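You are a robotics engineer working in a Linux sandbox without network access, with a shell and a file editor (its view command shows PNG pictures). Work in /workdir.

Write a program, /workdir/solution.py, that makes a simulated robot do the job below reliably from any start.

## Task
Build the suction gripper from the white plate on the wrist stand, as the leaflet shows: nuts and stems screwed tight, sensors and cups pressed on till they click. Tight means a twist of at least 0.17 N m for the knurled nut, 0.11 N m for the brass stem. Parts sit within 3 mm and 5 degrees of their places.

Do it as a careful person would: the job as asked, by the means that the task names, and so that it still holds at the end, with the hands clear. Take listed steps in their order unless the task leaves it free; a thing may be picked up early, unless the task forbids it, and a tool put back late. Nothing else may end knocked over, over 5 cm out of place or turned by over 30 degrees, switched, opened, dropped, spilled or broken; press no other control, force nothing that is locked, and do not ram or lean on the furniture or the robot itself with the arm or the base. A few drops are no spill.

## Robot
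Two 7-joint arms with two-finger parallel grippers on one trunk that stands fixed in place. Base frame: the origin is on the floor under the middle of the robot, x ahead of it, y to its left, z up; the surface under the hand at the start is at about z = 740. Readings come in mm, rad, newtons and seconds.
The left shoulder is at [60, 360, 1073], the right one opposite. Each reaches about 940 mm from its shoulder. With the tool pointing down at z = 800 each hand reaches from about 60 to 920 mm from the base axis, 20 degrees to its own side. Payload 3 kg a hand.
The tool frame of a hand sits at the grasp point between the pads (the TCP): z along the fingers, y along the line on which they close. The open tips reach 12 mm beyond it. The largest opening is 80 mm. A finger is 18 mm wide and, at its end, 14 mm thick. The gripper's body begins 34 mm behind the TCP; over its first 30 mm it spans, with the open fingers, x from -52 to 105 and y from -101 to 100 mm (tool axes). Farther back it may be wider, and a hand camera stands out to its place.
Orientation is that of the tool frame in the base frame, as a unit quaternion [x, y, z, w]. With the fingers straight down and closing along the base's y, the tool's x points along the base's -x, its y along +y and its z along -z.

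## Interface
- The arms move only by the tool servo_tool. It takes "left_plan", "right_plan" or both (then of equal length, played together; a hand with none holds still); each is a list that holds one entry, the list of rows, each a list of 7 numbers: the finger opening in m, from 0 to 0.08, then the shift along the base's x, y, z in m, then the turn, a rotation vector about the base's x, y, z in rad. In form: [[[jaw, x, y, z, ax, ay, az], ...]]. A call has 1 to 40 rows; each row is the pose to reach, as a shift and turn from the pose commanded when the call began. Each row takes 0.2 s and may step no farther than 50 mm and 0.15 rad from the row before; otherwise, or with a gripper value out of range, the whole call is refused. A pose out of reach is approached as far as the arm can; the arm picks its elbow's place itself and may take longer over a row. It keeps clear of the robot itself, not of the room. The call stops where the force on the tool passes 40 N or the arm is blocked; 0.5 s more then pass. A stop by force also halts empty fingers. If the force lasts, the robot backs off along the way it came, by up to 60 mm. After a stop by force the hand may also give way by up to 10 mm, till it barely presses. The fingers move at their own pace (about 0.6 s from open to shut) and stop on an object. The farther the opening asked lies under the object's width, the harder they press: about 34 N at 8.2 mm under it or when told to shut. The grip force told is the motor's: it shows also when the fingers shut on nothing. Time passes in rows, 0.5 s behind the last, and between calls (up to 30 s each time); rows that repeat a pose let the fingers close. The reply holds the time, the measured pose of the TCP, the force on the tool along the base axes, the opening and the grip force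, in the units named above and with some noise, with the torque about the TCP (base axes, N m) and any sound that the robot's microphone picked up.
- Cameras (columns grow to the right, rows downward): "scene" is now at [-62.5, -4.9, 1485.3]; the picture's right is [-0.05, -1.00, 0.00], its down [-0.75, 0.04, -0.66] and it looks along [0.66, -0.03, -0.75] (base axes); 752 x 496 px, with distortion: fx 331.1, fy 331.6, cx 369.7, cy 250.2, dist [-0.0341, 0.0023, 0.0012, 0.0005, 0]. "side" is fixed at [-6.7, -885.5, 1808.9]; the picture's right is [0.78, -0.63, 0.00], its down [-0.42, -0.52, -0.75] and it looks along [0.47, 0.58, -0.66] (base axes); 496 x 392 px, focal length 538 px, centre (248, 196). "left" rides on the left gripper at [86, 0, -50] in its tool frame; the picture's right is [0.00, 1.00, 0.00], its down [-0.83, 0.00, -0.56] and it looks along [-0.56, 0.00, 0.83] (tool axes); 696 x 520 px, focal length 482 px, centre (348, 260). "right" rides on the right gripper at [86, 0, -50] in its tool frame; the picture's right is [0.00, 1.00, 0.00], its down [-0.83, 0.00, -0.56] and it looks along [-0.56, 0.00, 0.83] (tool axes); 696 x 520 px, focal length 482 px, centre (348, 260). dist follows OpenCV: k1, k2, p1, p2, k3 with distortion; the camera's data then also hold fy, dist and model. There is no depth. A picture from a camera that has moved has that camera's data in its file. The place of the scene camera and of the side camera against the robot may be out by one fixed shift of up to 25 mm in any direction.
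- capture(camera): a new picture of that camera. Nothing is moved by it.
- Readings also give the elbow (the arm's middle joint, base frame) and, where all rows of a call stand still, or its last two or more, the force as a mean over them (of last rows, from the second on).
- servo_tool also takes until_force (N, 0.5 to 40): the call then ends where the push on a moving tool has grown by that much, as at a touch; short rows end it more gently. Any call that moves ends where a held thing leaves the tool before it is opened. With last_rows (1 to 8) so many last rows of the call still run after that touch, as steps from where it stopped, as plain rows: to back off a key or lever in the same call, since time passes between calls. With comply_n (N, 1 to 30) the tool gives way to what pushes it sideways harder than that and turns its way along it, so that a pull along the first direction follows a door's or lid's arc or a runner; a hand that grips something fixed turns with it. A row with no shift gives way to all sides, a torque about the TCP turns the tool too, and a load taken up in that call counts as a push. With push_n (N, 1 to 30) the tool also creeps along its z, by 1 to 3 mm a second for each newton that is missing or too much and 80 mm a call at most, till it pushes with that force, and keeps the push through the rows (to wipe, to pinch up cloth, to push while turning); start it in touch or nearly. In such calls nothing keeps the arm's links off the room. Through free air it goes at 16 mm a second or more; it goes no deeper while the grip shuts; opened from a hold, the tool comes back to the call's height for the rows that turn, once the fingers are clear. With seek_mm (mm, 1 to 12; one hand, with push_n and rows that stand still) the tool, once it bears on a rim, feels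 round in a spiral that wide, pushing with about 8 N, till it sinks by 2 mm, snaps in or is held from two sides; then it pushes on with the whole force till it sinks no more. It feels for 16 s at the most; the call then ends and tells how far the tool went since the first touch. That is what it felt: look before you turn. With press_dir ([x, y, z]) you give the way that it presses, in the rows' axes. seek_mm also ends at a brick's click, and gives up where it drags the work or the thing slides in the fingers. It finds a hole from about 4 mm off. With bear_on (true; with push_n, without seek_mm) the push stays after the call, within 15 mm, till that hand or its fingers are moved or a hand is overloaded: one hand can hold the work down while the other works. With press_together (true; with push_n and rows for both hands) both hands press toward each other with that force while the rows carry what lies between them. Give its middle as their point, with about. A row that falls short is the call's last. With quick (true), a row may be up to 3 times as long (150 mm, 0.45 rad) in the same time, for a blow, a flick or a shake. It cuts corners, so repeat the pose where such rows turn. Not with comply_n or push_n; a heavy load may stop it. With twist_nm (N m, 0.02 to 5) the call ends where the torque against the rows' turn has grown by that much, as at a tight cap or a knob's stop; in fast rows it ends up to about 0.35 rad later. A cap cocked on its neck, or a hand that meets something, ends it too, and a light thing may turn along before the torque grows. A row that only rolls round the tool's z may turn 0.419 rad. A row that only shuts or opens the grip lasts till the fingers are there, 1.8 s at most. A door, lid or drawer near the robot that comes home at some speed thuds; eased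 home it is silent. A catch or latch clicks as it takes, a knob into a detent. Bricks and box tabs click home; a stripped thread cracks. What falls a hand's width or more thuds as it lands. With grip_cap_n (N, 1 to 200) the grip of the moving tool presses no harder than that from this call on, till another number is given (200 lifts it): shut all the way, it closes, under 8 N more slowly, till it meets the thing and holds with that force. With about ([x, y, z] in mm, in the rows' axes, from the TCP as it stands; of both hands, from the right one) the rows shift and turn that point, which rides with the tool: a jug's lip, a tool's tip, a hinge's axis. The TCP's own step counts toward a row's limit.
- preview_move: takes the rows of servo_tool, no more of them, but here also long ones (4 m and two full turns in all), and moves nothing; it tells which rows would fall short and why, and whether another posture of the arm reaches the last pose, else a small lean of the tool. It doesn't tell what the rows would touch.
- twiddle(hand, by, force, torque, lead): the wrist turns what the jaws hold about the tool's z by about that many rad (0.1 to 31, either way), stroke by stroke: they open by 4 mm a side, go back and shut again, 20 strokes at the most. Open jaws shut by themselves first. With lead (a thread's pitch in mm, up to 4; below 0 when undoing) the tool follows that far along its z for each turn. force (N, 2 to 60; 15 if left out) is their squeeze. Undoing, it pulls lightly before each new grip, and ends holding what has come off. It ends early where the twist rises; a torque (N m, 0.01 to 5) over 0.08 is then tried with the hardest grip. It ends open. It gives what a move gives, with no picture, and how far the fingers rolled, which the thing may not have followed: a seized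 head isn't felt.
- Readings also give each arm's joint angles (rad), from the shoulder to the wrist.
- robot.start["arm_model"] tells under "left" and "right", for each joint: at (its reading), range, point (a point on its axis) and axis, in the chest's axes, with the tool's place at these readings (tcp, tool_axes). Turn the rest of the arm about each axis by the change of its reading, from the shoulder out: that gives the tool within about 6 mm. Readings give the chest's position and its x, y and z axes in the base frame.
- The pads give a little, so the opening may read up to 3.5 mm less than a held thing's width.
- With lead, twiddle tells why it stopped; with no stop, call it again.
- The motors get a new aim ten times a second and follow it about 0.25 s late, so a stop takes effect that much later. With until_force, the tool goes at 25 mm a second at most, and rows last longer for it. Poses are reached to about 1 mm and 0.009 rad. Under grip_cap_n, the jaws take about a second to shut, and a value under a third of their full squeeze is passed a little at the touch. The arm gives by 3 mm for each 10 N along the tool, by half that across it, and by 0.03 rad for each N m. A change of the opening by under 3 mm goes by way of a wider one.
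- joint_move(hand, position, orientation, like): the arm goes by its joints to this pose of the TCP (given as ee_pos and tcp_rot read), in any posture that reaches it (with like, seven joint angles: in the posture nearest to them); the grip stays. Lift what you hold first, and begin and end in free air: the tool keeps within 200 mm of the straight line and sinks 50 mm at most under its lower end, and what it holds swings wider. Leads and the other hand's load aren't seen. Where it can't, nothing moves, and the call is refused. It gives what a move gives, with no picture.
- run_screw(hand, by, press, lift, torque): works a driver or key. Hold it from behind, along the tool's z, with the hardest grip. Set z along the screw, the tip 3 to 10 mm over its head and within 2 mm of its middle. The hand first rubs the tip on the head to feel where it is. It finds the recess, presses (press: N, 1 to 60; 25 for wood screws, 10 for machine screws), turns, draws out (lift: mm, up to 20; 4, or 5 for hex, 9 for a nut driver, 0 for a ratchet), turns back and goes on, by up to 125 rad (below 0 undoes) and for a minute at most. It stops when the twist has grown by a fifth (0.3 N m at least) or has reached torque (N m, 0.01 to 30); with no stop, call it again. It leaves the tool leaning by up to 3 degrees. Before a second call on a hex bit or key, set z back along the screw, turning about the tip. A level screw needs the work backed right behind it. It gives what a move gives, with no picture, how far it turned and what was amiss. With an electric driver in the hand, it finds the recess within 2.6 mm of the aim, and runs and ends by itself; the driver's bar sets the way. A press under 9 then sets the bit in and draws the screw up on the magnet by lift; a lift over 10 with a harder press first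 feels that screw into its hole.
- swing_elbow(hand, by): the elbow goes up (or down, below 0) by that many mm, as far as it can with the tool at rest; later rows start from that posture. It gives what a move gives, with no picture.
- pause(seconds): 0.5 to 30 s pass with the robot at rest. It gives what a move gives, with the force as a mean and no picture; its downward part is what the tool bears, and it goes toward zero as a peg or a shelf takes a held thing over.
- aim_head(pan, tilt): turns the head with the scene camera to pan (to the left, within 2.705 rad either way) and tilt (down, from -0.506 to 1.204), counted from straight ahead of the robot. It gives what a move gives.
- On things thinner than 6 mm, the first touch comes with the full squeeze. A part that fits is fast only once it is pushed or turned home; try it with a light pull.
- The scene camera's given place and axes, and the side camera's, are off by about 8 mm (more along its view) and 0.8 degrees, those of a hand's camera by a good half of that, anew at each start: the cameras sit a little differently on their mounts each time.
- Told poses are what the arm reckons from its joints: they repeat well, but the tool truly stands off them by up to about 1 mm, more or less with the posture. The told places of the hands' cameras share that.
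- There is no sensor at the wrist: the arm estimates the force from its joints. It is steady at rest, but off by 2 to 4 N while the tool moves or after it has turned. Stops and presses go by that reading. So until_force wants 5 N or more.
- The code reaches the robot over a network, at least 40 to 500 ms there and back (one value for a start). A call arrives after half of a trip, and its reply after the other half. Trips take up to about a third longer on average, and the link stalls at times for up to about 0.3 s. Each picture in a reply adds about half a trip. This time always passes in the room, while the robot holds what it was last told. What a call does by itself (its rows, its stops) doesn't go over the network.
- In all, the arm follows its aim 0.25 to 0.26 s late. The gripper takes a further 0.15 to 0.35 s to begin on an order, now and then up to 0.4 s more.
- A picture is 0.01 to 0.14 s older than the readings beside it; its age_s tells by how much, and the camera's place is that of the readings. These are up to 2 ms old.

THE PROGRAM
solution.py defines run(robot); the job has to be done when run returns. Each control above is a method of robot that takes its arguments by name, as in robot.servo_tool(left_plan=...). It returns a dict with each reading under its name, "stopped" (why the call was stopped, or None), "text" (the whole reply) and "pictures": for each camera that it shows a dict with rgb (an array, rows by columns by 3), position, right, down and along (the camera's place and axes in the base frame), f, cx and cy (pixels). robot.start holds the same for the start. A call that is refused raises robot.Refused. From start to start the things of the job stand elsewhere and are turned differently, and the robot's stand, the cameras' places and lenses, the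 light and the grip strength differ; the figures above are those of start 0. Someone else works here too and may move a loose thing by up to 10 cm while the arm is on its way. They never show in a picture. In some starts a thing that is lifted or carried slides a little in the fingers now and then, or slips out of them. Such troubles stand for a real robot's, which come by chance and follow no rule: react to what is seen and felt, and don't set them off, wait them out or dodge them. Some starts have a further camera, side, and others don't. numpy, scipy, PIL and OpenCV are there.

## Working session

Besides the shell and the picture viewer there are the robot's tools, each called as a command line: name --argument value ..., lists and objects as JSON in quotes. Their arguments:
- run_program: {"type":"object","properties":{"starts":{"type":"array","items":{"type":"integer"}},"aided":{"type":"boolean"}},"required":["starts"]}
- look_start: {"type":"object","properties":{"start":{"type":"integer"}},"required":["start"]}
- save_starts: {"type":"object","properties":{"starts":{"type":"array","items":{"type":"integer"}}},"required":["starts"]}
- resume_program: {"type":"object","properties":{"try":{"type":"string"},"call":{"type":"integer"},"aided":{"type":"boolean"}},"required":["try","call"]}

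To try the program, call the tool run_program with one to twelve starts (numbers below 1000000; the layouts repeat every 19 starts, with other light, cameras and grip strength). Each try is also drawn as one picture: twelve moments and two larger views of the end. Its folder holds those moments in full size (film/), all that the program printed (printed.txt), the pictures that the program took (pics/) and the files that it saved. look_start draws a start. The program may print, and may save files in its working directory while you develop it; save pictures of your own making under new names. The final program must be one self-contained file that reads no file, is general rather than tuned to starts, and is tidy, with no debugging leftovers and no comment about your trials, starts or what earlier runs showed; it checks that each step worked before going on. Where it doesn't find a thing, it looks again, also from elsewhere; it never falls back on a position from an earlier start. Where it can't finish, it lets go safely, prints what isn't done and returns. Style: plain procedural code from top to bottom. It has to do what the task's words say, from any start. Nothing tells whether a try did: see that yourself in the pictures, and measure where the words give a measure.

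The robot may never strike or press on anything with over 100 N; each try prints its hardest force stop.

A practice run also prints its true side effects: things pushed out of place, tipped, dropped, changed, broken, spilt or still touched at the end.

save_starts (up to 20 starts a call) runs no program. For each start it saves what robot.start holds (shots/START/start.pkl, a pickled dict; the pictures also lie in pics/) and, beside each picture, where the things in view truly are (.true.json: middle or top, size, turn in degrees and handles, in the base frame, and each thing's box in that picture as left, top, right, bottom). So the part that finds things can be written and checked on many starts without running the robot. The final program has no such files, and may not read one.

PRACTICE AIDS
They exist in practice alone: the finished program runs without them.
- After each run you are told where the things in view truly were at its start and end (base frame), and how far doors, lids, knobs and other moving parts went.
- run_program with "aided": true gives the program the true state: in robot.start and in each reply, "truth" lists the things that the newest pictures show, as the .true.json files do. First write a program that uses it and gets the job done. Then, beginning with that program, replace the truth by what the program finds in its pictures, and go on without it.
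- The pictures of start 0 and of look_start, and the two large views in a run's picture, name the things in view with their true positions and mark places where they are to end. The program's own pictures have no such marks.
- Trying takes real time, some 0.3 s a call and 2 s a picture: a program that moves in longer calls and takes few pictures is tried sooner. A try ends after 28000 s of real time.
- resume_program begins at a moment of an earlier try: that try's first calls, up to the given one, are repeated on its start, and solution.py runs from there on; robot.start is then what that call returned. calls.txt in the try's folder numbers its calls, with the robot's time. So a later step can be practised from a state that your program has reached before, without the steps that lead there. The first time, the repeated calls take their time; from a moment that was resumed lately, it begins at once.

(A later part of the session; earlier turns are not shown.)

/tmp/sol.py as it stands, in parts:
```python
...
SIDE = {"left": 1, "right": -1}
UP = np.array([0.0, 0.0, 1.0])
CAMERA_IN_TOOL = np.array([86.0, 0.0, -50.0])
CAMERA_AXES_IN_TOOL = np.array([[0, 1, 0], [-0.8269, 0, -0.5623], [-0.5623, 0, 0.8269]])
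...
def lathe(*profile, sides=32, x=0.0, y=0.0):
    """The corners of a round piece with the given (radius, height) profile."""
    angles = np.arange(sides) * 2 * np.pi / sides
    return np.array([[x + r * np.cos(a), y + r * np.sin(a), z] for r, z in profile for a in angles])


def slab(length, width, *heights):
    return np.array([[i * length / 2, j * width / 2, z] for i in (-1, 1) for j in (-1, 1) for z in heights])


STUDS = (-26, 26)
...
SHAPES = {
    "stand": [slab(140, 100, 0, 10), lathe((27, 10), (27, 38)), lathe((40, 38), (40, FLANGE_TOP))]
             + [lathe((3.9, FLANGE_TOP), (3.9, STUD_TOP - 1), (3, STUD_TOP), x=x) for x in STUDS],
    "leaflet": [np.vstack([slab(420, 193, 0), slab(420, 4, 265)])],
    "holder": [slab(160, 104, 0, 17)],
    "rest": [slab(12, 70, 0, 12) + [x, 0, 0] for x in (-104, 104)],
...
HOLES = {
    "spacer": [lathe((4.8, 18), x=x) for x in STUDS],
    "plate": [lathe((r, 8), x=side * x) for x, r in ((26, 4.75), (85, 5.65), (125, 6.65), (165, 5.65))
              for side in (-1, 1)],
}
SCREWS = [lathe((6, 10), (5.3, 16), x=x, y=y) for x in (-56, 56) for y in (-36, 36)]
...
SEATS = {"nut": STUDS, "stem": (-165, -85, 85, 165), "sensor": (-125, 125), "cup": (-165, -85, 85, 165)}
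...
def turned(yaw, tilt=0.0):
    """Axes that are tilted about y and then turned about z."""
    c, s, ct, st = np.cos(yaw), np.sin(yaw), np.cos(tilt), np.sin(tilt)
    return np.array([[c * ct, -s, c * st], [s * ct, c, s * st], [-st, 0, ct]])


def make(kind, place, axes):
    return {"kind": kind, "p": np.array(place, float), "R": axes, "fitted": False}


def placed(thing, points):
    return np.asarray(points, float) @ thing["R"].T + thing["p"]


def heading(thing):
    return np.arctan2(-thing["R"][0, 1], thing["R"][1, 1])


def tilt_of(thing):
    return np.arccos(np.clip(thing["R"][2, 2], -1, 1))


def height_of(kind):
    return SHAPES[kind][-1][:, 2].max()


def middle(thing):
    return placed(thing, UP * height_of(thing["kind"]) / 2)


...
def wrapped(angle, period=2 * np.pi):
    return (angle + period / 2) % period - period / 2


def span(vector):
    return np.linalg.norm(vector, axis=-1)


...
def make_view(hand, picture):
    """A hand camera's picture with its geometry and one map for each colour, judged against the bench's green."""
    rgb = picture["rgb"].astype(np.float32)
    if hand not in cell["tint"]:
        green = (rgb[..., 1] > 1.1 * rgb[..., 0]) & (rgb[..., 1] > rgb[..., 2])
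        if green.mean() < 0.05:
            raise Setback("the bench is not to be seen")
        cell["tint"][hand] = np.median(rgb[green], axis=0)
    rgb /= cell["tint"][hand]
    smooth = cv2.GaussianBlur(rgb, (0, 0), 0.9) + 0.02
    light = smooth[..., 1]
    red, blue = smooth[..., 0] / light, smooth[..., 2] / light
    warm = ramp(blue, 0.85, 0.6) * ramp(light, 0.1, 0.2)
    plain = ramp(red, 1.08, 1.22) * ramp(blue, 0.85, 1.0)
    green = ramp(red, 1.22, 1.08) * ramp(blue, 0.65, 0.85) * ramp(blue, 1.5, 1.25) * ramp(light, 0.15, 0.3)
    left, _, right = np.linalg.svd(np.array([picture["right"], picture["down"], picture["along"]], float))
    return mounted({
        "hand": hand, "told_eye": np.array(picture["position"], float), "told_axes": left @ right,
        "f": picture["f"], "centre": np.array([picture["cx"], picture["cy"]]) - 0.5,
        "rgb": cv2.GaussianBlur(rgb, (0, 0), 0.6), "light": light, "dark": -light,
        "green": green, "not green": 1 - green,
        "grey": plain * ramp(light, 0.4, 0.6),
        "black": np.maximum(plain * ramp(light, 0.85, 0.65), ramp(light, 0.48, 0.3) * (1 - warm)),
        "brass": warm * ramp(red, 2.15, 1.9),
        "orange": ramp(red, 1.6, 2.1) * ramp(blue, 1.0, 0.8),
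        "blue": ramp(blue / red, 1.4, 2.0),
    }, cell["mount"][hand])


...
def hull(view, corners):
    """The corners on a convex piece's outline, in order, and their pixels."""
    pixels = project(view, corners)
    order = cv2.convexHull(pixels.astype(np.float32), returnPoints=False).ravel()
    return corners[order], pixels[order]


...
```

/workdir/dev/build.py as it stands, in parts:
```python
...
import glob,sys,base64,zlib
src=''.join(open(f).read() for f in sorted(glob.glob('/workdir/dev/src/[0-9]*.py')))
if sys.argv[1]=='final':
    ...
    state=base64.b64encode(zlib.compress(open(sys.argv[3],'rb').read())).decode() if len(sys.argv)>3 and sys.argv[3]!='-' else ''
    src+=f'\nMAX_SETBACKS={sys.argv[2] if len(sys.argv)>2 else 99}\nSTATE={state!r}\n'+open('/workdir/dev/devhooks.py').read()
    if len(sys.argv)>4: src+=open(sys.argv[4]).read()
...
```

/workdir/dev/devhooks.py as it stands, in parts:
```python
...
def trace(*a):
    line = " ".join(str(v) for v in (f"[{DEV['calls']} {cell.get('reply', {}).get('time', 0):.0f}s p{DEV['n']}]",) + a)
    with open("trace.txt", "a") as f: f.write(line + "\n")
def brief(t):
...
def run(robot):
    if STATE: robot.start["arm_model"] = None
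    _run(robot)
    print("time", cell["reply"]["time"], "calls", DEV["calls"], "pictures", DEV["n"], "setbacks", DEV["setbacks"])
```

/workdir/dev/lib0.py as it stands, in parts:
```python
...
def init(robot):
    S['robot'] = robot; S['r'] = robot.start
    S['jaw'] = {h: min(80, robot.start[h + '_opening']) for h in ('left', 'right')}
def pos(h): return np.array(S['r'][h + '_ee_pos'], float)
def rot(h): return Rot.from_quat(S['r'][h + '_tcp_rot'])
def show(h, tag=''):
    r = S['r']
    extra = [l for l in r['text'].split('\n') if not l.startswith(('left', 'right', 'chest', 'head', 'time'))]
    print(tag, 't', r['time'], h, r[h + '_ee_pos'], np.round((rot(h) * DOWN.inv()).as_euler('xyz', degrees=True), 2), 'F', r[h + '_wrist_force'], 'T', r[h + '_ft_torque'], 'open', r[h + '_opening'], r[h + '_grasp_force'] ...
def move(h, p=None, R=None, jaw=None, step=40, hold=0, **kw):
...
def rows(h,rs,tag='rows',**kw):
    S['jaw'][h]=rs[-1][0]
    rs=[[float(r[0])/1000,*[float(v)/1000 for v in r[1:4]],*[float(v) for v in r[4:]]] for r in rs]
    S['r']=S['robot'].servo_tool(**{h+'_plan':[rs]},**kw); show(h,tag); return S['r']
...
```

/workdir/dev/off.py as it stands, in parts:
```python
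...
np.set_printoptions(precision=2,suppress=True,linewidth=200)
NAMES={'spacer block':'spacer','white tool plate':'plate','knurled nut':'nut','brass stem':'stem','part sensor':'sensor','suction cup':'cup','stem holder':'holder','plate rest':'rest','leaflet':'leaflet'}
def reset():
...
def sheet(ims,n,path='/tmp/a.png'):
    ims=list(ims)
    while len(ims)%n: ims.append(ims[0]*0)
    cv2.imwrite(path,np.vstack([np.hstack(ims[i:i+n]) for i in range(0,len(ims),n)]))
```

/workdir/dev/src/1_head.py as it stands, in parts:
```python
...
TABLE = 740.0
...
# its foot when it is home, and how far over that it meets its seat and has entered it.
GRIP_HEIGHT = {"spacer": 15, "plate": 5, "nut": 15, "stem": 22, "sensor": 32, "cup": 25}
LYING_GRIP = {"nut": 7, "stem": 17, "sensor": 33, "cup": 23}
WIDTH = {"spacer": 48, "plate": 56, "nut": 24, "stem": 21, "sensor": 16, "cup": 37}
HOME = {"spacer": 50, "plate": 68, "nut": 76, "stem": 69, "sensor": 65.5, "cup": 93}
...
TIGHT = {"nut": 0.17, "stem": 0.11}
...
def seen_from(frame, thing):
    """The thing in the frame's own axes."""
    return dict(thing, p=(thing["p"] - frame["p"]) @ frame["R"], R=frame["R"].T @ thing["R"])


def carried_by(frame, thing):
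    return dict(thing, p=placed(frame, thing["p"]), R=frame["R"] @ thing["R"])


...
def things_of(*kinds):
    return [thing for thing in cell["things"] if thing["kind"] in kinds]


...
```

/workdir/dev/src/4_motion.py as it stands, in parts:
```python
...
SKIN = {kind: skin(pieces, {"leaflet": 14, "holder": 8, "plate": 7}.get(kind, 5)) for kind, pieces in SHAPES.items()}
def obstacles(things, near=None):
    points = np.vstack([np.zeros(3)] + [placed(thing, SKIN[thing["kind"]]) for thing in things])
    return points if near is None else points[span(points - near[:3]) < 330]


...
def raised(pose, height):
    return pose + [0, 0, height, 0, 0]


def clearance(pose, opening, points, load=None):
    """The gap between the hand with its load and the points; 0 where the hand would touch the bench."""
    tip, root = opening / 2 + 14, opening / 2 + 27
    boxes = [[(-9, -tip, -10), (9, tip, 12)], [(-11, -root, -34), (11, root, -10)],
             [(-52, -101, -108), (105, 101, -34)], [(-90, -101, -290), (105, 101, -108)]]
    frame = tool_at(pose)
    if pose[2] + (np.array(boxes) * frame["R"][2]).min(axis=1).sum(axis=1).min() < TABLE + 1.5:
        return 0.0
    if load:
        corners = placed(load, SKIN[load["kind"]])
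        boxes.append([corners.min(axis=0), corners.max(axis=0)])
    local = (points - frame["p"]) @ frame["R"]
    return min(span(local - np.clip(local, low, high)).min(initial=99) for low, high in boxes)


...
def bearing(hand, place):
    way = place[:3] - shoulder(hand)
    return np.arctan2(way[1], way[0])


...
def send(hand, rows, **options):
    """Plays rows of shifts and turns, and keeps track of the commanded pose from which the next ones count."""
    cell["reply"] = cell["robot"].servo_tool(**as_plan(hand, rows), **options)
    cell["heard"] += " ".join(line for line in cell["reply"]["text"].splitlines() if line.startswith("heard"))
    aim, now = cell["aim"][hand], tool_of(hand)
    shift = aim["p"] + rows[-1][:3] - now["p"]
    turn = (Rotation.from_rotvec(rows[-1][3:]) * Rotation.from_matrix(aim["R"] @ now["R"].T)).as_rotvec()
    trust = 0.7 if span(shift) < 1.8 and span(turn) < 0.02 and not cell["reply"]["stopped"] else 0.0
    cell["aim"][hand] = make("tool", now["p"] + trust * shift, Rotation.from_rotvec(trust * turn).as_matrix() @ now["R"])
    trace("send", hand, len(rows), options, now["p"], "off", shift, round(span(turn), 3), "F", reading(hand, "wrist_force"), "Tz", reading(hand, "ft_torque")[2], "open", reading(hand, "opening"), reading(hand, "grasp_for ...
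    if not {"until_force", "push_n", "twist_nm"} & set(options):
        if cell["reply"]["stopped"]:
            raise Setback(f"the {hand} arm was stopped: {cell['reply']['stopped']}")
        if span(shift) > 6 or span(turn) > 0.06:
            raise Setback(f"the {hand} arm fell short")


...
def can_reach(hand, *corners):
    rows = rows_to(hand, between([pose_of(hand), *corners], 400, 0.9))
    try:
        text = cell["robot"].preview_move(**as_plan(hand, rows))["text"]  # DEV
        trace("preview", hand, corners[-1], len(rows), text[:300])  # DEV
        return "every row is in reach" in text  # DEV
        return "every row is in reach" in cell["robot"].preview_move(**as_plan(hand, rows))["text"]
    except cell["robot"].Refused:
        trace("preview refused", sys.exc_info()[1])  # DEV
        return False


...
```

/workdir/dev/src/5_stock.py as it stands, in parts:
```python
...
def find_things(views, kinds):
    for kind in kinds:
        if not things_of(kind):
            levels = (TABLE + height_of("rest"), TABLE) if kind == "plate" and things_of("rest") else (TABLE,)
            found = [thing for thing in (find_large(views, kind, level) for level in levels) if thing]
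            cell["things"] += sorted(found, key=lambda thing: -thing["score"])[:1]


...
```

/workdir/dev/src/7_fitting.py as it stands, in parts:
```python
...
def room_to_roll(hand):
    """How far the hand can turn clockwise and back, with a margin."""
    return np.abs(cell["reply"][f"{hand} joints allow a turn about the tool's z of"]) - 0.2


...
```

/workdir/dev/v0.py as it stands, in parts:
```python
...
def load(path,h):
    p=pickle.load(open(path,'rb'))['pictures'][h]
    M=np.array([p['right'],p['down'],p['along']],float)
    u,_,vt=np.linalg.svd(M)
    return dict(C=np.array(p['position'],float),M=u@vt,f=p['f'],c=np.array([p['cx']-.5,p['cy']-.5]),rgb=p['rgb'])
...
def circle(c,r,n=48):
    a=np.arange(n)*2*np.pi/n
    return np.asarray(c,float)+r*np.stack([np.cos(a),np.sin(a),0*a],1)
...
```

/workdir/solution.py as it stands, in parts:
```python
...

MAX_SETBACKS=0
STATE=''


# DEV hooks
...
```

```bash
cd /workdir/dev && cat > mock.py <<'EOF'
import os,sys,glob,json,pickle,shutil
os.environ['OMP_NUM_THREADS']='1'; os.environ['OPENBLAS_NUM_THREADS']='1'
s=int(sys.argv[1])
src=''.join(open(f).read() for f in sorted(glob.glob('/workdir/dev/src/[0-9]*.py')))+'\nMAX_SETBACKS=0\nSTATE=""\n'+open('/workdir/dev/devhooks.py').read()
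shutil.rmtree(f'/tmp/mock{s}',ignore_errors=True); os.makedirs(f'/tmp/mock{s}'); os.chdir(f'/tmp/mock{s}')
open('sol.py','w').write(src); exec(compile(src,f'/tmp/mock{s}/sol.py','exec')); cv2.setNumThreads(1)
NAMES={'spacer block':'spacer','white tool plate':'plate','knurled nut':'nut','brass stem':'stem','part sensor':'sensor','suction cup':'cup','stem holder':'holder','plate rest':'rest','leaflet':'leaflet'}
T={}
for f in glob.glob(f'/workdir/shots/{s}/pics/*.true.json')+glob.glob(f'/workdir/shots/{s}/*.true.json'):
    j=json.load(open(f))
    for t in (j if isinstance(j,list) else j['things']): T[t['name'],tuple(t['centre'])]=t
for f in glob.glob(f'/workdir/runs/009_start{s}/sv_*.pkl'):
    for t in pickle.load(open(f,'rb'))['truth']:
        if not any(k[0]==t['name'] and span(np.subtract(k[1],t['centre']))<25 for k in T): T[t['name'],tuple(t['centre'])]=t
W=[]
for t in T.values():
    k=NAMES.get(t['name'])
    if k:
        R=turned(np.radians(t['yaw']+(90 if s!=17 else -90)*(t['tilt']>45)),np.pi/2*(t['tilt']>45)); p=t['centre']-R[:,2]*height_of(k)/2
        if t['tilt']<45: p[2]=min((740,750,752),key=lambda z:abs(z-p[2]))
        W.append(make(k,p,R))
h=[t for t in W if t['kind']=='holder'][0]['p']
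STAND=make('stand',[round((h[0]+10)/50)*50+10,round((h[1]-305)/50)*50,740],turned(np.pi/2)); W.append(STAND)
print(s,'stand',STAND['p'],{k:sum(t['kind']==k for t in W) for k in SEATS})
COL={'stand':[(40,72,58),(20,20,20),(130,125,120),(200,200,200),(200,200,200)],'leaflet':[(160,155,135)],'holder':[(90,90,92)],'rest':[(30,30,30)]*3,'spacer':[(30,60,130)],'plate':[(190,188,175)],'nut':[(35,35,35)],'stem':[(130,100,25)]*3,'sensor':[(55,75,62)]*2+[(215,110,35)],'cup':[(35,35,35)]*3}
class Mock:
    class Refused(Exception): pass
    def __init__(self):
        self.start=pickle.load(open(f'/workdir/shots/{s}/start.pkl','rb')); self.t=0
        self.tool={h:make('tool',self.start[h+'_ee_pos'],turned(0,np.pi)) for h in SIDE}; self.yaw={h:0. for h in SIDE}; self.open={h:80 for h in SIDE}; self.held=None; self.worst=99
    def reply(self,stopped=None,text='',tz=0):
        r={'stopped':stopped,'text':text,'time':self.t}
        for h in SIDE:
            q7=SIDE[h]*(self.yaw[h]-bearing(h,self.tool[h]['p'])); assert -3.65<q7<2.08,(h,q7)
            a=[2.077-q7,-3.648-q7] if h=='right' else [q7+3.648,q7-2.077]
            r.update({h+'_ee_pos':self.tool[h]['p'].copy(),h+'_tcp_rot':Rotation.from_matrix(self.tool[h]['R']).as_quat(),h+'_wrist_force':[0,0,0],h+'_ft_torque':[0,0,tz],h+'_opening':self.open[h],h+'_grasp_force':0,h+'_joint angles':[0]*6+[q7],h+" joints allow a turn about the tool's z of":a})
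        return r
    def preview_move(self,**kw):
        (k,v),=kw.items()
        if len(v[0])>40: raise self.Refused('rows')
        return {'text':'every row is in reach'}
    def servo_tool(self,**kw):
        h='left' if 'left_plan' in kw else 'right'; rows=np.array(kw[h+'_plan'][0]); assert len(rows)<=40 and 0<=rows[0,0]<=.08
        t0=self.tool[h]; self.t+=.2*len(rows)+.8; stop=None; text=''; tz=0; jaw=rows[0,0]*1000
        if self.held and self.held[0]==h and jaw>0:
            w=self.held[1]; self.held=None
            if tilt_of(w)<.2: w['R']=turned(heading(w))
            if 'seat' not in w: w['p'][2]+=min((740,757),key=lambda z:abs(z-placed(w,SKIN[w['kind']])[:,2].min()))-placed(w,np.vstack(SHAPES[w['kind']]))[:,2].min()
        if not self.held:
            self.open[h]=jaw
            if jaw==0:
                w=min([w for w in W if w['kind'] in WIDTH],key=lambda w:span(middle(w)-t0['p']))
                if span(middle(w)-t0['p'])<22: self.held=(h,w,seen_from(t0,w)); self.open[h]=WIDTH[w['kind']]-1
        for r in rows:
            n=make('tool',t0['p']+r[1:4]*1000,Rotation.from_rotvec(r[4:]).as_matrix()@t0['R']); o=self.tool[h]
            d=Rotation.from_matrix(n['R']@o['R'].T).as_rotvec(); assert span(n['p']-o['p'])<=50 and (span(d)<=.15 or span(d[:2])<.01 and span(d)<.419),(d,n['p']-o['p'])
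            self.yaw[h]+=wrapped(heading(n)-heading(o)); self.tool[h]=n
            if self.held and self.held[0]==h:
                w=self.held[1]; k=w['kind']; c=carried_by(n,self.held[2])
                if 'seat' in w:
                    if k in TIGHT:
                        w['p'][2]=max(w['p'][2]+d[2]/6.28*1.25,740+HOME[k]); tz=.4*(w['p'][2]==740+HOME[k])
                    elif 'push_n' in kw and not text: n['p'][2]+=740+HOME[k]-w['p'][2]; w['p'][2]=740+HOME[k]; text='heard: snap'; break
                else:
                    w.update(p=c['p'],R=c['R']); z=740+HOME[k]+{'nut':8,'stem':3.5,'sensor':8,'cup':6}.get(k,0)
                    if abs(w['p'][0]-STAND['p'][0])<3 and abs(w['p'][1]-STAND['p'][1])<170 and z-6<w['p'][2]<z and 'until_force' in kw:
                        n['p'][2]+=z-w['p'][2]; w['p'][2]=z; w['seat']=1; stop='touch'; break
            ob=obstacles([w for w in W if not (self.held and w is self.held[1]) and span(middle(w)-n['p'])>35],n['p'])
            g=clearance(np.append(n['p'],[heading(n),np.arctan2(-n['R'][2,0],-n['R'][2,2])]),self.open[h],ob)
            if g<1.5: trace('COLLISION',g,n['p'])
            self.worst=min(self.worst,g)
        return self.reply(stop,text,tz)
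    def capture(self,camera):
        t=self.tool[camera]; ax=CAMERA_AXES_IN_TOOL@t['R'].T; v={'eye':placed(t,CAMERA_IN_TOOL),'axes':ax,'f':481.8*2,'centre':np.array([695.5,519.5])}
        im=np.zeros((1040,1392,3),np.uint8); im[:]=(90,80,60)
        def poly(P,c):
            d=(P-v['eye'])@ax[2]-8
            if d.max()<=0: return
            if d.min()<0: P=np.vstack([P[d>0]]+[a+(b-a)*da/(da-db) for a,da in zip(P[d>0],d[d>0]) for b,db in zip(P[d<=0],d[d<=0])])
            px=hull(v,P)[1].astype(np.float32)
            if abs(px).max()>3000:
                a,px=cv2.intersectConvexConvex(px,np.float32([[-9,-9],[1400,-9],[1400,1050],[-9,1050]]))
                if px is None: return
            cv2.fillConvexPoly(im,np.round(px*8).astype(np.int32),c,shift=3)
        poly(slab(760,1300,740)+[735,0,0],(72,99,82))
        L=[]
        for w in W:
            for i,(p,c) in enumerate(zip(SHAPES[w['kind']],COL[w['kind']])):
                if w['kind']=='sensor' and i<2 and tilt_of(w)>1: c=(140,140,140)
                if w['kind']=='stand' and i>2:
                    x=STUDS[i-3]
                    for a,b in ((50,67),(68,75),(76,88)): L.append((placed(w,lathe((3.9,a),(3.9,b),x=x)),(235,235,235)))
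                else: L.append((placed(w,p),c))
            L+=[(placed(w,p+.01*UP),(12,16,20)) for p in HOLES.get(w['kind'],[])]
        L+=[(placed(STAND,p),(130,130,130)) for p in SCREWS]
        for P,c in sorted(L,key=lambda l:l[0][:,2].max()): poly(P,c)
        return {'pictures':{camera:{'rgb':cv2.resize(im,(696,520),interpolation=cv2.INTER_AREA),'position':v['eye'],'right':ax[0],'down':ax[1],'along':ax[2],'f':481.8,'cx':348,'cy':260}}}
M=Mock()
try: run(M)
except RuntimeError: pass
print(s,'worst gap',round(M.worst,1),'puts',open('trace.txt').read().count(' PUT '),'cpu',round(time.process_time()))
EOF
time python mock.py 0; grep -v ' send \| preview ' /tmp/mock0/trace.txt | cut -c1-260 | tail -30
```

```text
0 stand [ 660. -100.  740.] {'nut': 2, 'stem': 4, 'sensor': 2, 'cup': 4}
Setback with the spacer: the spacer does not sit right
0 worst gap 0.0 puts 29 cpu 193
[784 986s p105] PLAN ('right', 'stem(409.9,56.9,749.1 y62.4 t90 s0.59)', array([417.82,  71.93, 754.2 ,   1.09,   0.  ]), array([418.  ,  72.  , 756.02,   1.09,   0.  ]))
[788 994s p105] GRASP right stem(409.9,56.9,749.1 y62.4 t90 s0.59) [417.82  71.93 754.2    1.09   0.  ] load [17.   -0.    5.12] opening 20.0
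[791 997s p106] LOAD stem [17.    0.    5.12] -> [20.37  1.76  6.31] share 0.49
[793 1000s p106] PUT right stem(407.0,54.8,748.7 y56.3 t90 s0.59) [418.    72.   756.02   1.09   0.  ]
[795 1003s p106] AWKWARD stem(740.2,89.2,749.5 y174.9 t90 s0.56) cup(754.4,-200.6,770.0 y0.0 t180 s0.63) cup(524.6,-349.3,749.6 y134.4 t66 s0.56) stem(751.9,-58.7,749.5 y36.6 t90 s0.52) sensor(743.8,-92.6,740.0 y0.0 t0 s0.46) stem(407.0,54.8,748.7 y56.3 t90 s0
[802 1008s p106] PLAN ('right', 'stem(407.0,54.8,748.7 y56.3 t90 s0.59)', array([416.43,  68.91, 754.2 ,   0.98,   0.  ]), array([418.  ,  72.  , 756.39,   1.51,   0.  ]))
[806 1015s p108] INSPECT right stem(407.0,54.8,748.7 y56.3 t90 s0.59) -> stem(409.5,57.6,748.4 y59.5 t90 s0.58)
[806 1015s p108] AWKWARD stem(740.2,89.2,749.5 y174.9 t90 s0.56) cup(754.4,-200.6,770.0 y0.0 t180 s0.63) cup(524.6,-349.3,749.6 y134.4 t66 s0.56) stem(751.9,-58.7,749.5 y36.6 t90 s0.52) sensor(743.8,-92.6,740.0 y0.0 t0 s0.46) stem(409.5,57.6,748.4 y59.5 t90 s0
[813 1020s p108] PLAN ('right', 'stem(409.5,57.6,748.4 y59.5 t90 s0.58)', array([418.15,  72.26, 754.2 ,   1.04,   0.  ]), array([418.  ,  72.  , 756.74,   1.04,   0.  ]))
[817 1029s p108] GRASP right stem(409.5,57.6,748.4 y59.5 t90 s0.58) [418.15  72.26 754.2    1.04   0.  ] load [17.    0.    5.84] opening 20.0
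[820 1032s p109] LOAD stem [17.    0.    5.84] -> [19.8  -2.23  6.95] share 0.44
[822 1035s p109] PUT right stem(409.9,53.8,748.8 y67.3 t90 s0.58) [418.    72.   756.74   1.04   0.  ]
[824 1037s p109] AWKWARD stem(740.2,89.2,749.5 y174.9 t90 s0.56) cup(754.4,-200.6,770.0 y0.0 t180 s0.63) cup(524.6,-349.3,749.6 y134.4 t66 s0.56) stem(751.9,-58.7,749.5 y36.6 t90 s0.52) sensor(743.8,-92.6,740.0 y0.0 t0 s0.46) stem(409.9,53.8,748.8 y67.3 t90 s0
[830 1043s p109] PLAN ('right', 'stem(409.9,53.8,748.8 y67.3 t90 s0.58)', array([416.43,  69.5 , 754.2 ,   1.17,   0.  ]), array([418.  ,  72.  , 756.3 ,   1.17,   0.  ]))
[834 1050s p111] INSPECT right stem(409.9,53.8,748.8 y67.3 t90 s0.58) -> stem(410.9,56.4,748.4 y65.3 t90 s0.60)
[839 1055s p113]   stand stand(659.4,-101.4,733.7 y89.5 t0 s0.60) 0.375
[844 1061s p115] INSPECT right spacer(699.8,-375.9,740.0 y142.0 t0 s0.63) -> spacer(707.6,-377.8,728.7 y143.0 t0 s1.10)
[848 1065s p115] GRASP right spacer(707.6,-377.8,728.7 y143.0 t0 s1.10) [ 707.66 -377.78  754.2    -0.65    0.  ] load [ 0.02 -0.   25.54] opening 47.0
[851 1072s p116] LOAD spacer [ 0.02  0.   25.54] -> [-0.3  -0.01 26.1 ] share 1.0
[853 1076s p116] TOUCH spacer [ 0.   0.  -1.5]
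[859 1082s p118]   stand stand(659.4,-101.4,733.7 y89.5 t0 s0.60) 0.375
[859 1082s p118] ON SEAT spacer(657.7,-100.3,807.2 y82.0 t0 s0.04) off [-1.76  1.05 23.5 ]
[859 1082s p118] SETBACK the spacer does not sit right Traceback (most recent call last):
  File "/tmp/mock0/sol.py", line 1285, in run
    fit_part(*steps[0])
    ~~~~~~~~^^^^^^^^^^^
  File "/tmp/mock0/sol.py", line 1249, in fit_part
    raise Setback(f"the {kind} does not sit right")
Setback: the spacer does not sit right

real	3m14.519s
user	3m12.114s
sys	0m0.562s
```

```bash
cd /workdir/dev && python - <<'EOF'
p='/workdir/dev/src/5_stock.py'; s=open(p).read()
s=s.replace('''            levels = (TABLE + height_of("rest"), TABLE) if kind == "plate" and things_of("rest") else (TABLE,)
''','''            levels = [TABLE + height_of("rest")] + [TABLE] * len(things_of("rest")) if kind == "plate" else [TABLE]
''')
open(p,'w').write(s)
EOF
(timeout 400 python mock.py 0 & timeout 400 python mock.py 8; wait); for s in 0 8; do grep -v ' send \| preview ' /tmp/mock$s/trace.txt | cut -c1-200 | tail -12; done
```

```text
0 stand [ 660. -100.  740.] {'nut': 2, 'stem': 4, 'sensor': 2, 'cup': 4}
Setback with the plate: no plate can be picked up
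0 worst gap 9.0 puts 5 cpu 31
8 stand [ 760. -150.  740.] {'nut': 2, 'stem': 4, 'sensor': 2, 'cup': 4}
Setback with the plate: no plate can be picked up
8 worst gap 0.0 puts 60 cpu 289
[164 196s p44] PLAN None
[164 196s p44] SETBACK no plate can be picked up Traceback (most recent call last):
  File "/tmp/mock0/sol.py", line 1285, in run
    fit_part(*steps[0])
    ~~~~~~~~^^^^^^^^^^^
  File "/tmp/mock0/sol.py", line 1238, in fit_part
    fetch(hand, kind)
    ~~~~~^^^^^^^^^^^^
  File "/tmp/mock0/sol.py", line 1078, in fetch
    raise Setback(f"no {kind} can be picked up")
Setback: no plate can be picked up

[1393 1774s p221] PLAN None
[1393 1774s p221] SETBACK no plate can be picked up Traceback (most recent call last):
  File "/tmp/mock8/sol.py", line 1285, in run
    fit_part(*steps[0])
    ~~~~~~~~^^^^^^^^^^^
  File "/tmp/mock8/sol.py", line 1238, in fit_part
    fetch(hand, kind)
    ~~~~~^^^^^^^^^^^^
  File "/tmp/mock8/sol.py", line 1078, in fetch
    raise Setback(f"no {kind} can be picked up")
Setback: no plate can be picked up
/workdir/dev/mock.py:84: RuntimeWarning: overflow encountered in multiply
  cv2.fillConvexPoly(im,np.round(px*8).astype(np.int32),c,shift=3)
/workdir/dev/mock.py:84: RuntimeWarning: invalid value encountered in cast
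  cv2.fillConvexPoly(im,np.round(px*8).astype(np.int32),c,shift=3)
```

```bash
cd /workdir/dev && python - <<'EOF'
p='/workdir/dev/src/4_motion.py'; s=open(p).read()
s=s.replace('''    tip, root = opening / 2 + 14, opening / 2 + 27
    boxes = [[(-9, -tip, -10), (9, tip, 12)], [(-11, -root, -34), (11, root, -10)],
''','''    pad, tip, root = opening / 2 + np.array([0, 14, 27])
    boxes = [[(-9, -tip, -10), (9, -pad, 12)], [(-9, pad, -10), (9, tip, 12)], [(-11, -root, -34), (11, root, -10)],
''')
open(p,'w').write(s)
p='/workdir/dev/mock.py'; s=open(p).read()
s=s.replace("round((h[0]+10)/50)*50+10","660 if s==8 or h[0]<665 else 710")
open(p,'w').write(s)
EOF
(timeout 200 python mock.py 0 & timeout 200 python mock.py 8; wait); for s in 0 8; do grep -v ' send \| preview ' /tmp/mock$s/trace.txt | cut -c1-200 | tail -12; done
```

```text
0 stand [ 660. -100.  740.] {'nut': 2, 'stem': 4, 'sensor': 2, 'cup': 4}
Setback with the plate: no plate can be picked up
0 worst gap 9.0 puts 5 cpu 31
[164 196s p44] PLAN None
[164 196s p44] SETBACK no plate can be picked up Traceback (most recent call last):
  File "/tmp/mock0/sol.py", line 1285, in run
    fit_part(*steps[0])
    ~~~~~~~~^^^^^^^^^^^
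  File "/tmp/mock0/sol.py", line 1238, in fit_part
    fetch(hand, kind)
    ~~~~~^^^^^^^^^^^^
  File "/tmp/mock0/sol.py", line 1078, in fetch
    raise Setback(f"no {kind} can be picked up")
Setback: no plate can be picked up

[692 599s p120] AWKWARD cup(794.0,-155.0,740.0 y0.0 t0 s0.96) sensor(779.0,-103.0,740.0 y-0.0 t0 s0.96) stem(605.0,-62.0,740.0 y17.0 t0 s0.96) stem(745.0,-53.1,740.0 y23.2 t0 s0.95) nut(768.0,-5.0,740
[696 605s p120] PLAN ('right', 'stem(471.1,199.3,750.0 y87.0 t90 s0.93)', array([472.02, 216.25, 754.2 ,   1.52,   0.  ]), array([454.  , 234.  , 755.09,   1.52,   0.  ]))
[700 613s p122] INSPECT right stem(471.1,199.3,750.0 y87.0 t90 s0.93) -> stem(471.1,199.0,750.8 y87.0 t90 s0.94)
[700 613s p122] AWKWARD cup(794.0,-155.0,740.0 y0.0 t0 s0.96) sensor(779.0,-103.0,740.0 y-0.0 t0 s0.96) stem(605.0,-62.0,740.0 y17.0 t0 s0.96) stem(745.0,-53.1,740.0 y23.2 t0 s0.95) nut(768.0,-5.0,740
[704 619s p122] PLAN ('right', 'stem(471.1,199.0,750.8 y87.0 t90 s0.94)', array([471.99, 215.97, 754.2 ,   1.52,   0.  ]), array([454.  , 234.  , 754.24,   1.52,   0.  ]))
[708 628s p122] GRASP right stem(471.1,199.0,750.8 y87.0 t90 s0.94) [471.99 215.97 754.2    1.52   0.  ] load [17.    0.    3.36] opening 20.0
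[711 631s p123] LOAD stem [17.    0.    3.36] -> [17.25 -0.02  3.24] share 1.0
[713 632s p123] COLLISION 0.0 [454.   234.   753.24]
[713 632s p123] COLLISION 0.0 [454.   234.   753.24]
[713 634s p123] PUT right stem(453.1,216.8,750.0 y87.1 t90 s0.94) [454.   234.   754.24   1.52   0.  ]
[714 634s p123] COLLISION 0.0 [454.   234.   753.24]
[715 637s p123] AWKWARD cup(794.0,-155.0,740.0 y0.0 t0 s0.96) sensor(779.0,-103.0,740.0 y-0.0 t0 s0.96) stem(605.0,-62.0,740.0 y17.0 t0 s0.96) stem(745.0,-53.1,740.0 y23.2 t0 s0.95) nut(768.0,-5.0,740
```

```bash
cd /workdir/dev && python - <<'EOF'
p='/workdir/dev/src/6_handling.py'; s=open(p).read()
s=s.replace('''and clearance(raised(pose, 5), 0, now, load) > 4 \\''','''and (kind in SEATS or clearance(pose, 0, now, load) > 4) \\''')
open(p,'w').write(s)
p='/workdir/dev/src/1_head.py'; s=open(p).read()
s=s.replace('"spacer": 15, "plate": 5,','"spacer": 15, "plate": 9,')
open(p,'w').write(s)
p='/workdir/dev/mock.py'; s=open(p).read()
s=s.replace("if g<1.5: trace","g=g if n['p'][2]>754.5 else 99\n            if g<1.5: trace").replace("print(s,'stand',STAND['p'],","print(s,'stand',STAND['p'],'plate',[(t['p']-STAND['p'],round(np.degrees(heading(t)))) for t in W if t['kind']=='plate'],")
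open(p,'w').write(s)
EOF
seq 0 18 | timeout 570 xargs -P2 -I{} sh -c 'timeout 150 python mock.py {} > /tmp/m{}.out 2>&1'; cat /tmp/m?.out /tmp/m1?.out
```

```text
0 stand [ 660. -100.  740.] plate [(array([-140.,    0.,   12.]), -90)] {'nut': 2, 'stem': 4, 'sensor': 2, 'cup': 4}
Setback with the stem: no stem can be picked up
0 worst gap 3.7 puts 4 cpu 38
1 stand [660. -50. 740.] plate [(array([-125.,   39.,   12.]), -92)] {'nut': 2, 'stem': 4, 'sensor': 2, 'cup': 4}
Setback with the plate: no plate can be picked up
1 worst gap 7.5 puts 3 cpu 24
2 stand [ 660. -150.  740.] plate [(array([-119.,  -69.,   12.]), -93)] {'nut': 2, 'stem': 4, 'sensor': 2, 'cup': 4}
Traceback (most recent call last):
  File "/workdir/dev/mock.py", line 100, in <module>
    try: run(M)
         ~~~^^^
  File "/tmp/mock2/sol.py", line 1352, in run
    _run(robot)
    ~~~~^^^^^^^
  File "/tmp/mock2/sol.py", line 1283, in run
    survey()
    ~~~~~~^^
  File "/tmp/mock2/sol.py", line 785, in survey
    calibrate(hand, the("plate"))
    ~~~~~~~~~^^^^^^^^^^^^^^^^^^^^
  File "/tmp/mock2/sol.py", line 753, in calibrate
    views = [look_from(hand, np.array([x, y, TABLE + height, quarters * SIDE[hand] * np.pi / 2, 0]))
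             ~~~~~~~~~^^^^^^^^^^^^^^^^^^^^^^^^^^^^^^^^^^^^^^^^^^^^^^^^^^^^^^^^^^^^^^^^^^^^^^^^^^^^^^
  File "/tmp/mock2/sol.py", line 721, in look_from
    travel(hand, pose)
    ~~~~~~^^^^^^^^^^^^
  File "/tmp/mock2/sol.py", line 708, in travel
    move(hand, *route(pose_of(hand), goal, max(cell["jaw"][hand], reading(hand, "opening")), cell["things"],
    ~~~~^^^^^^^^^^^^^^^^^^^^^^^^^^^^^^^^^^^^^^^^^^^^^^^^^^^^^^^^^^^^^^^^^^^^^^^^^^^^^^^^^^^^^^^^^^^^^^^^^^^^
  File "/tmp/mock2/sol.py", line 657, in move
    send(hand, rows_to(hand, poses[:count]), **options)
    ~~~~^^^^^^^^^^^^^^^^^^^^^^^^^^^^^^^^^^^^^^^^^^^^^^^
  File "/tmp/mock2/sol.py", line 627, in send
    cell["reply"] = cell["robot"].servo_tool(**as_plan(hand, rows), **options)
                    ~~~~~~~~~~~~~~~~~~~~~~~~^^^^^^^^^^^^^^^^^^^^^^^^^^^^^^^^^^
  File "/tmp/mock2/sol.py", line 1322, in call
    reply = getattr(self.r, name)(**kw)
  File "/workdir/dev/mock.py", line 73, in servo_tool
    return self.reply(stop,text,tz)
           ~~~~~~~~~~^^^^^^^^^^^^^^
  File "/workdir/dev/mock.py", line 34, in reply
    q7=SIDE[h]*(self.yaw[h]-bearing(h,self.tool[h]['p'])); assert -3.65<q7<2.08,(h,q7)
                                                                  ^^^^^^^^^^^^^
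AssertionError: ('left', np.float64(2.0846913615153153))
3 stand [660.  50. 740.] plate [(array([-121.,  -13.,   12.]), -95)] {'nut': 2, 'stem': 4, 'sensor': 2, 'cup': 4}
Setback with the plate: no plate can be picked up
3 worst gap 7.4 puts 4 cpu 27
4 stand [660.   0. 740.] plate [(array([-147.,  -77.,   12.]), -90)] {'nut': 2, 'stem': 4, 'sensor': 2, 'cup': 4}
Setback with the stem: no stem can be picked up
4 worst gap 0.0 puts 7 cpu 50
/workdir/dev/mock.py:85: RuntimeWarning: overflow encountered in multiply
  cv2.fillConvexPoly(im,np.round(px*8).astype(np.int32),c,shift=3)
/workdir/dev/mock.py:85: RuntimeWarning: invalid value encountered in cast
  cv2.fillConvexPoly(im,np.round(px*8).astype(np.int32),c,shift=3)
5 stand [660. -50. 740.] plate [(array([-122.,  -39.,   12.]), -95)] {'nut': 2, 'stem': 4, 'sensor': 2, 'cup': 4}
Setback with the plate: no plate can be picked up
5 worst gap 9.3 puts 4 cpu 25
/workdir/dev/mock.py:85: RuntimeWarning: overflow encountered in multiply
  cv2.fillConvexPoly(im,np.round(px*8).astype(np.int32),c,shift=3)
/workdir/dev/mock.py:85: RuntimeWarning: invalid value encountered in cast
  cv2.fillConvexPoly(im,np.round(px*8).astype(np.int32),c,shift=3)
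6 stand [660.  50. 740.] plate [(array([-114.,   10.,   12.]), -81)] {'nut': 2, 'stem': 4, 'sensor': 2, 'cup': 4}
Setback with the plate: no plate can be picked up
6 worst gap 7.5 puts 6 cpu 33
7 stand [ 710. -100.  740.] plate [(array([-163.,  -61.,   12.]), -89)] {'nut': 2, 'stem': 4, 'sensor': 2, 'cup': 4}
Setback with the cup: the cup does not sit right
7 worst gap 3.7 puts 10 cpu 71
/workdir/dev/mock.py:85: RuntimeWarning: overflow encountered in multiply
  cv2.fillConvexPoly(im,np.round(px*8).astype(np.int32),c,shift=3)
/workdir/dev/mock.py:85: RuntimeWarning: invalid value encountered in cast
  cv2.fillConvexPoly(im,np.round(px*8).astype(np.int32),c,shift=3)
8 stand [ 660. -150.  740.] plate [(array([-165.,   18.,   12.]), -105)] {'nut': 2, 'stem': 4, 'sensor': 2, 'cup': 4}
Setback with the cup: the cup does not sit right
8 worst gap 0.0 puts 7 cpu 53
/workdir/dev/mock.py:85: RuntimeWarning: overflow encountered in multiply
  cv2.fillConvexPoly(im,np.round(px*8).astype(np.int32),c,shift=3)
/workdir/dev/mock.py:85: RuntimeWarning: invalid value encountered in cast
  cv2.fillConvexPoly(im,np.round(px*8).astype(np.int32),c,shift=3)
9 stand [660.  50. 740.] plate [(array([-140.,    8.,   12.]), -90)] {'nut': 2, 'stem': 4, 'sensor': 2, 'cup': 4}
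The suction gripper is built.
time 987.199999999998 calls 696 pictures 136 setbacks 0
9 worst gap 0.0 puts 6 cpu 46
10 stand [ 710. -100.  740.] plate [(array([-103.,  -75.,   12.]), -84)] {'nut': 2, 'stem': 4, 'sensor': 2, 'cup': 4}
Setback with the plate: no plate can be picked up
10 worst gap 3.8 puts 7 cpu 38
11 stand [ 710. -150.  740.] plate [(array([-159.,   71.,   12.]), -91)] {'nut': 2, 'stem': 4, 'sensor': 2, 'cup': 4}
Setback with the stem: no stem can be picked up
11 worst gap 0.0 puts 6 cpu 41
/workdir/dev/mock.py:85: RuntimeWarning: overflow encountered in multiply
  cv2.fillConvexPoly(im,np.round(px*8).astype(np.int32),c,shift=3)
/workdir/dev/mock.py:85: RuntimeWarning: invalid value encountered in cast
  cv2.fillConvexPoly(im,np.round(px*8).astype(np.int32),c,shift=3)
12 stand [660.  50. 740.] plate [(array([-140.,    0.,   12.]), -90)] {'nut': 2, 'stem': 4, 'sensor': 2, 'cup': 4}
Setback with the spacer: no spacer can be picked up
12 worst gap 2.3 puts 5 cpu 39
/workdir/dev/mock.py:85: RuntimeWarning: overflow encountered in multiply
  cv2.fillConvexPoly(im,np.round(px*8).astype(np.int32),c,shift=3)
/workdir/dev/mock.py:85: RuntimeWarning: invalid value encountered in cast
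  cv2.fillConvexPoly(im,np.round(px*8).astype(np.int32),c,shift=3)
13 stand [710. -50. 740.] plate [(array([-167.,  -37.,   12.]), -85)] {'nut': 2, 'stem': 4, 'sensor': 2, 'cup': 4}
The suction gripper is built.
time 998.9999999999975 calls 692 pictures 136 setbacks 0
13 worst gap 0.0 puts 6 cpu 43
/workdir/dev/mock.py:85: RuntimeWarning: overflow encountered in multiply
  cv2.fillConvexPoly(im,np.round(px*8).astype(np.int32),c,shift=3)
/workdir/dev/mock.py:85: RuntimeWarning: invalid value encountered in cast
  cv2.fillConvexPoly(im,np.round(px*8).astype(np.int32),c,shift=3)
14 stand [660. -50. 740.] plate [(array([-184.,   25.,   12.]), -103)] {'nut': 2, 'stem': 4, 'sensor': 2, 'cup': 4}
Setback with the cup: the cup does not sit right
14 worst gap 3.7 puts 7 cpu 48
15 stand [710.   0. 740.] plate [(array([-106.,   13.,   12.]), -94)] {'nut': 2, 'stem': 4, 'sensor': 2, 'cup': 4}
Setback with the plate: no plate can be picked up
15 worst gap 7.5 puts 4 cpu 30
16 stand [660.  50. 740.] plate [(array([-112.,   -5.,   12.]), -92)] {'nut': 2, 'stem': 4, 'sensor': 2, 'cup': 4}
Setback with the plate: no plate can be picked up
16 worst gap 7.3 puts 4 cpu 33
17 stand [ 710. -100.  740.] plate [(array([-143.,  -13.,   12.]), -90)] {'nut': 2, 'stem': 4, 'sensor': 2, 'cup': 4}
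Setback with the stem: no stem can be picked up
17 worst gap 0.0 puts 8 cpu 48
/workdir/dev/mock.py:85: RuntimeWarning: overflow encountered in multiply
  cv2.fillConvexPoly(im,np.round(px*8).astype(np.int32),c,shift=3)
/workdir/dev/mock.py:85: RuntimeWarning: invalid value encountered in cast
  cv2.fillConvexPoly(im,np.round(px*8).astype(np.int32),c,shift=3)
18 stand [660. -50. 740.] plate [(array([-140.,    0.,   12.]), -90)] {'nut': 2, 'stem': 4, 'sensor': 2, 'cup': 4}
Setback with the cup: the cup does not sit right
18 worst gap 3.4 puts 7 cpu 53
```

```bash
cd /workdir/dev && cat > map.py <<'EOF'
exec(open('off.py').read())
ims=[]
for d in sys.argv[1:]:
    f=sorted(glob.glob(d+'/v*.pkl'))[-1] if not d.endswith('pkl') else d
    c=pickle.load(open(f,'rb'))['cell']; im=np.full((560,960,3),255,np.uint8)
    P=lambda p:np.stack([480-p[...,1]*.75,560-(p[...,0]-340)*.75],-1).astype(np.int32)
    for sy in (360,-360): cv2.circle(im,tuple(P(np.array([60,sy])).tolist()),int(780*.75),(200,200,200),1)
    for t in c['things']:
        col={'nut':(0,0,0),'stem':(0,160,200),'sensor':(0,90,255),'cup':(120,0,120),'spacer':(255,0,0)}.get(t['kind'],(120,120,120))
        for p in SHAPES[t['kind']]: cv2.polylines(im,[cv2.convexHull(P(placed(t,p)))],True,col,2 if t['kind'] in SEATS else 1)
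    cv2.putText(im,d[-22:],(10,20),0,.6,(0,0,0)); ims.append(im)
sheet(ims,2)
EOF
python map.py /tmp/mock{0,4,11,17,12,10}; for s in 7 14 18; do grep -v ' send \| preview ' /tmp/mock$s/trace.txt | grep -B4 SETBACK | cut -c1-200; done; for s in 4 9 11; do grep -m2 -B2 COLLI /tmp/mock$s/trace.txt | cut -c1-200; done
```

```text
[728 1011s p139] TOUCH cup [0.   0.   4.83]
[729 1013s p139] PRESS 12 [ 0.    0.   -1.17] heard: snap
[735 1019s p141]   plate [710.03 -16.49 834.64]
[735 1019s p141] ON SEAT cup(710.0,-19.7,832.9 y88.9 t0 s0.98) off [-0.01 -3.25 -1.73]
[735 1019s p141] SETBACK the cup does not sit right Traceback (most recent call last):
[673 942s p130] TOUCH cup [0.   0.   4.86]
[674 944s p130] PRESS 12 [ 0.    0.   -1.14] heard: snap
[680 950s p132]   plate [660.01  33.47 834.6 ]
[680 950s p132] ON SEAT cup(660.0,30.2,832.9 y88.7 t0 s0.98) off [ 0.   -3.28 -1.69]
[680 950s p132] SETBACK the cup does not sit right Traceback (most recent call last):
[671 938s p130] TOUCH cup [0.   0.   4.85]
[672 940s p130] PRESS 12 [ 0.    0.   -1.15] heard: snap
[678 946s p132]   plate [659.99  33.86 834.46]
[678 946s p132] ON SEAT cup(660.0,30.5,832.9 y87.4 t0 s0.98) off [ 0.02 -3.31 -1.53]
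[678 946s p132] SETBACK the cup does not sit right Traceback (most recent call last):
[77 106s p26] LOAD sensor [-29.86   0.    23.88] -> [-29.69   0.01  23.96] share 0.82
[78 107s p26] send left 2 {} [411.94  47.5  789.19] off [ 0. -0.  0.] 0.0 F [0. 0. 0.] Tz 0.0 open 15.0 0.0 ['']
[79 107s p26] COLLISION 0.0 [411.94  47.5  776.19]
[79 107s p26] COLLISION 0.0 [411.94  47.5  776.19]
[155 194s p40] LOAD spacer [ 3.71  0.   15.62] -> [ 3.67 -0.   15.77] share 1.0
[156 196s p40] send right 2 {} [ 634.25 -108.1   768.05] off [0. 0. 0.] 0.0 F [0. 0. 0.] Tz 0.0 open 47.0 0.0 ['']
[157 196s p40] COLLISION 0.0 [ 634.25 -108.1   755.05]
[157 196s p40] COLLISION 0.0 [ 634.25 -108.1   755.05]
[95 124s p29] LOAD nut [-3.71  0.   15.62] -> [-3.46 -0.   15.49] share 1.0
[96 125s p29] send left 2 {} [453.93 107.74 768.05] off [0. 0. 0.] 0.0 F [0. 0. 0.] Tz 0.0 open 23.0 0.0 ['']
[97 125s p29] COLLISION 0.0 [453.93 107.74 755.05]
[97 125s p29] COLLISION 0.0 [453.93 107.74 755.05]
```

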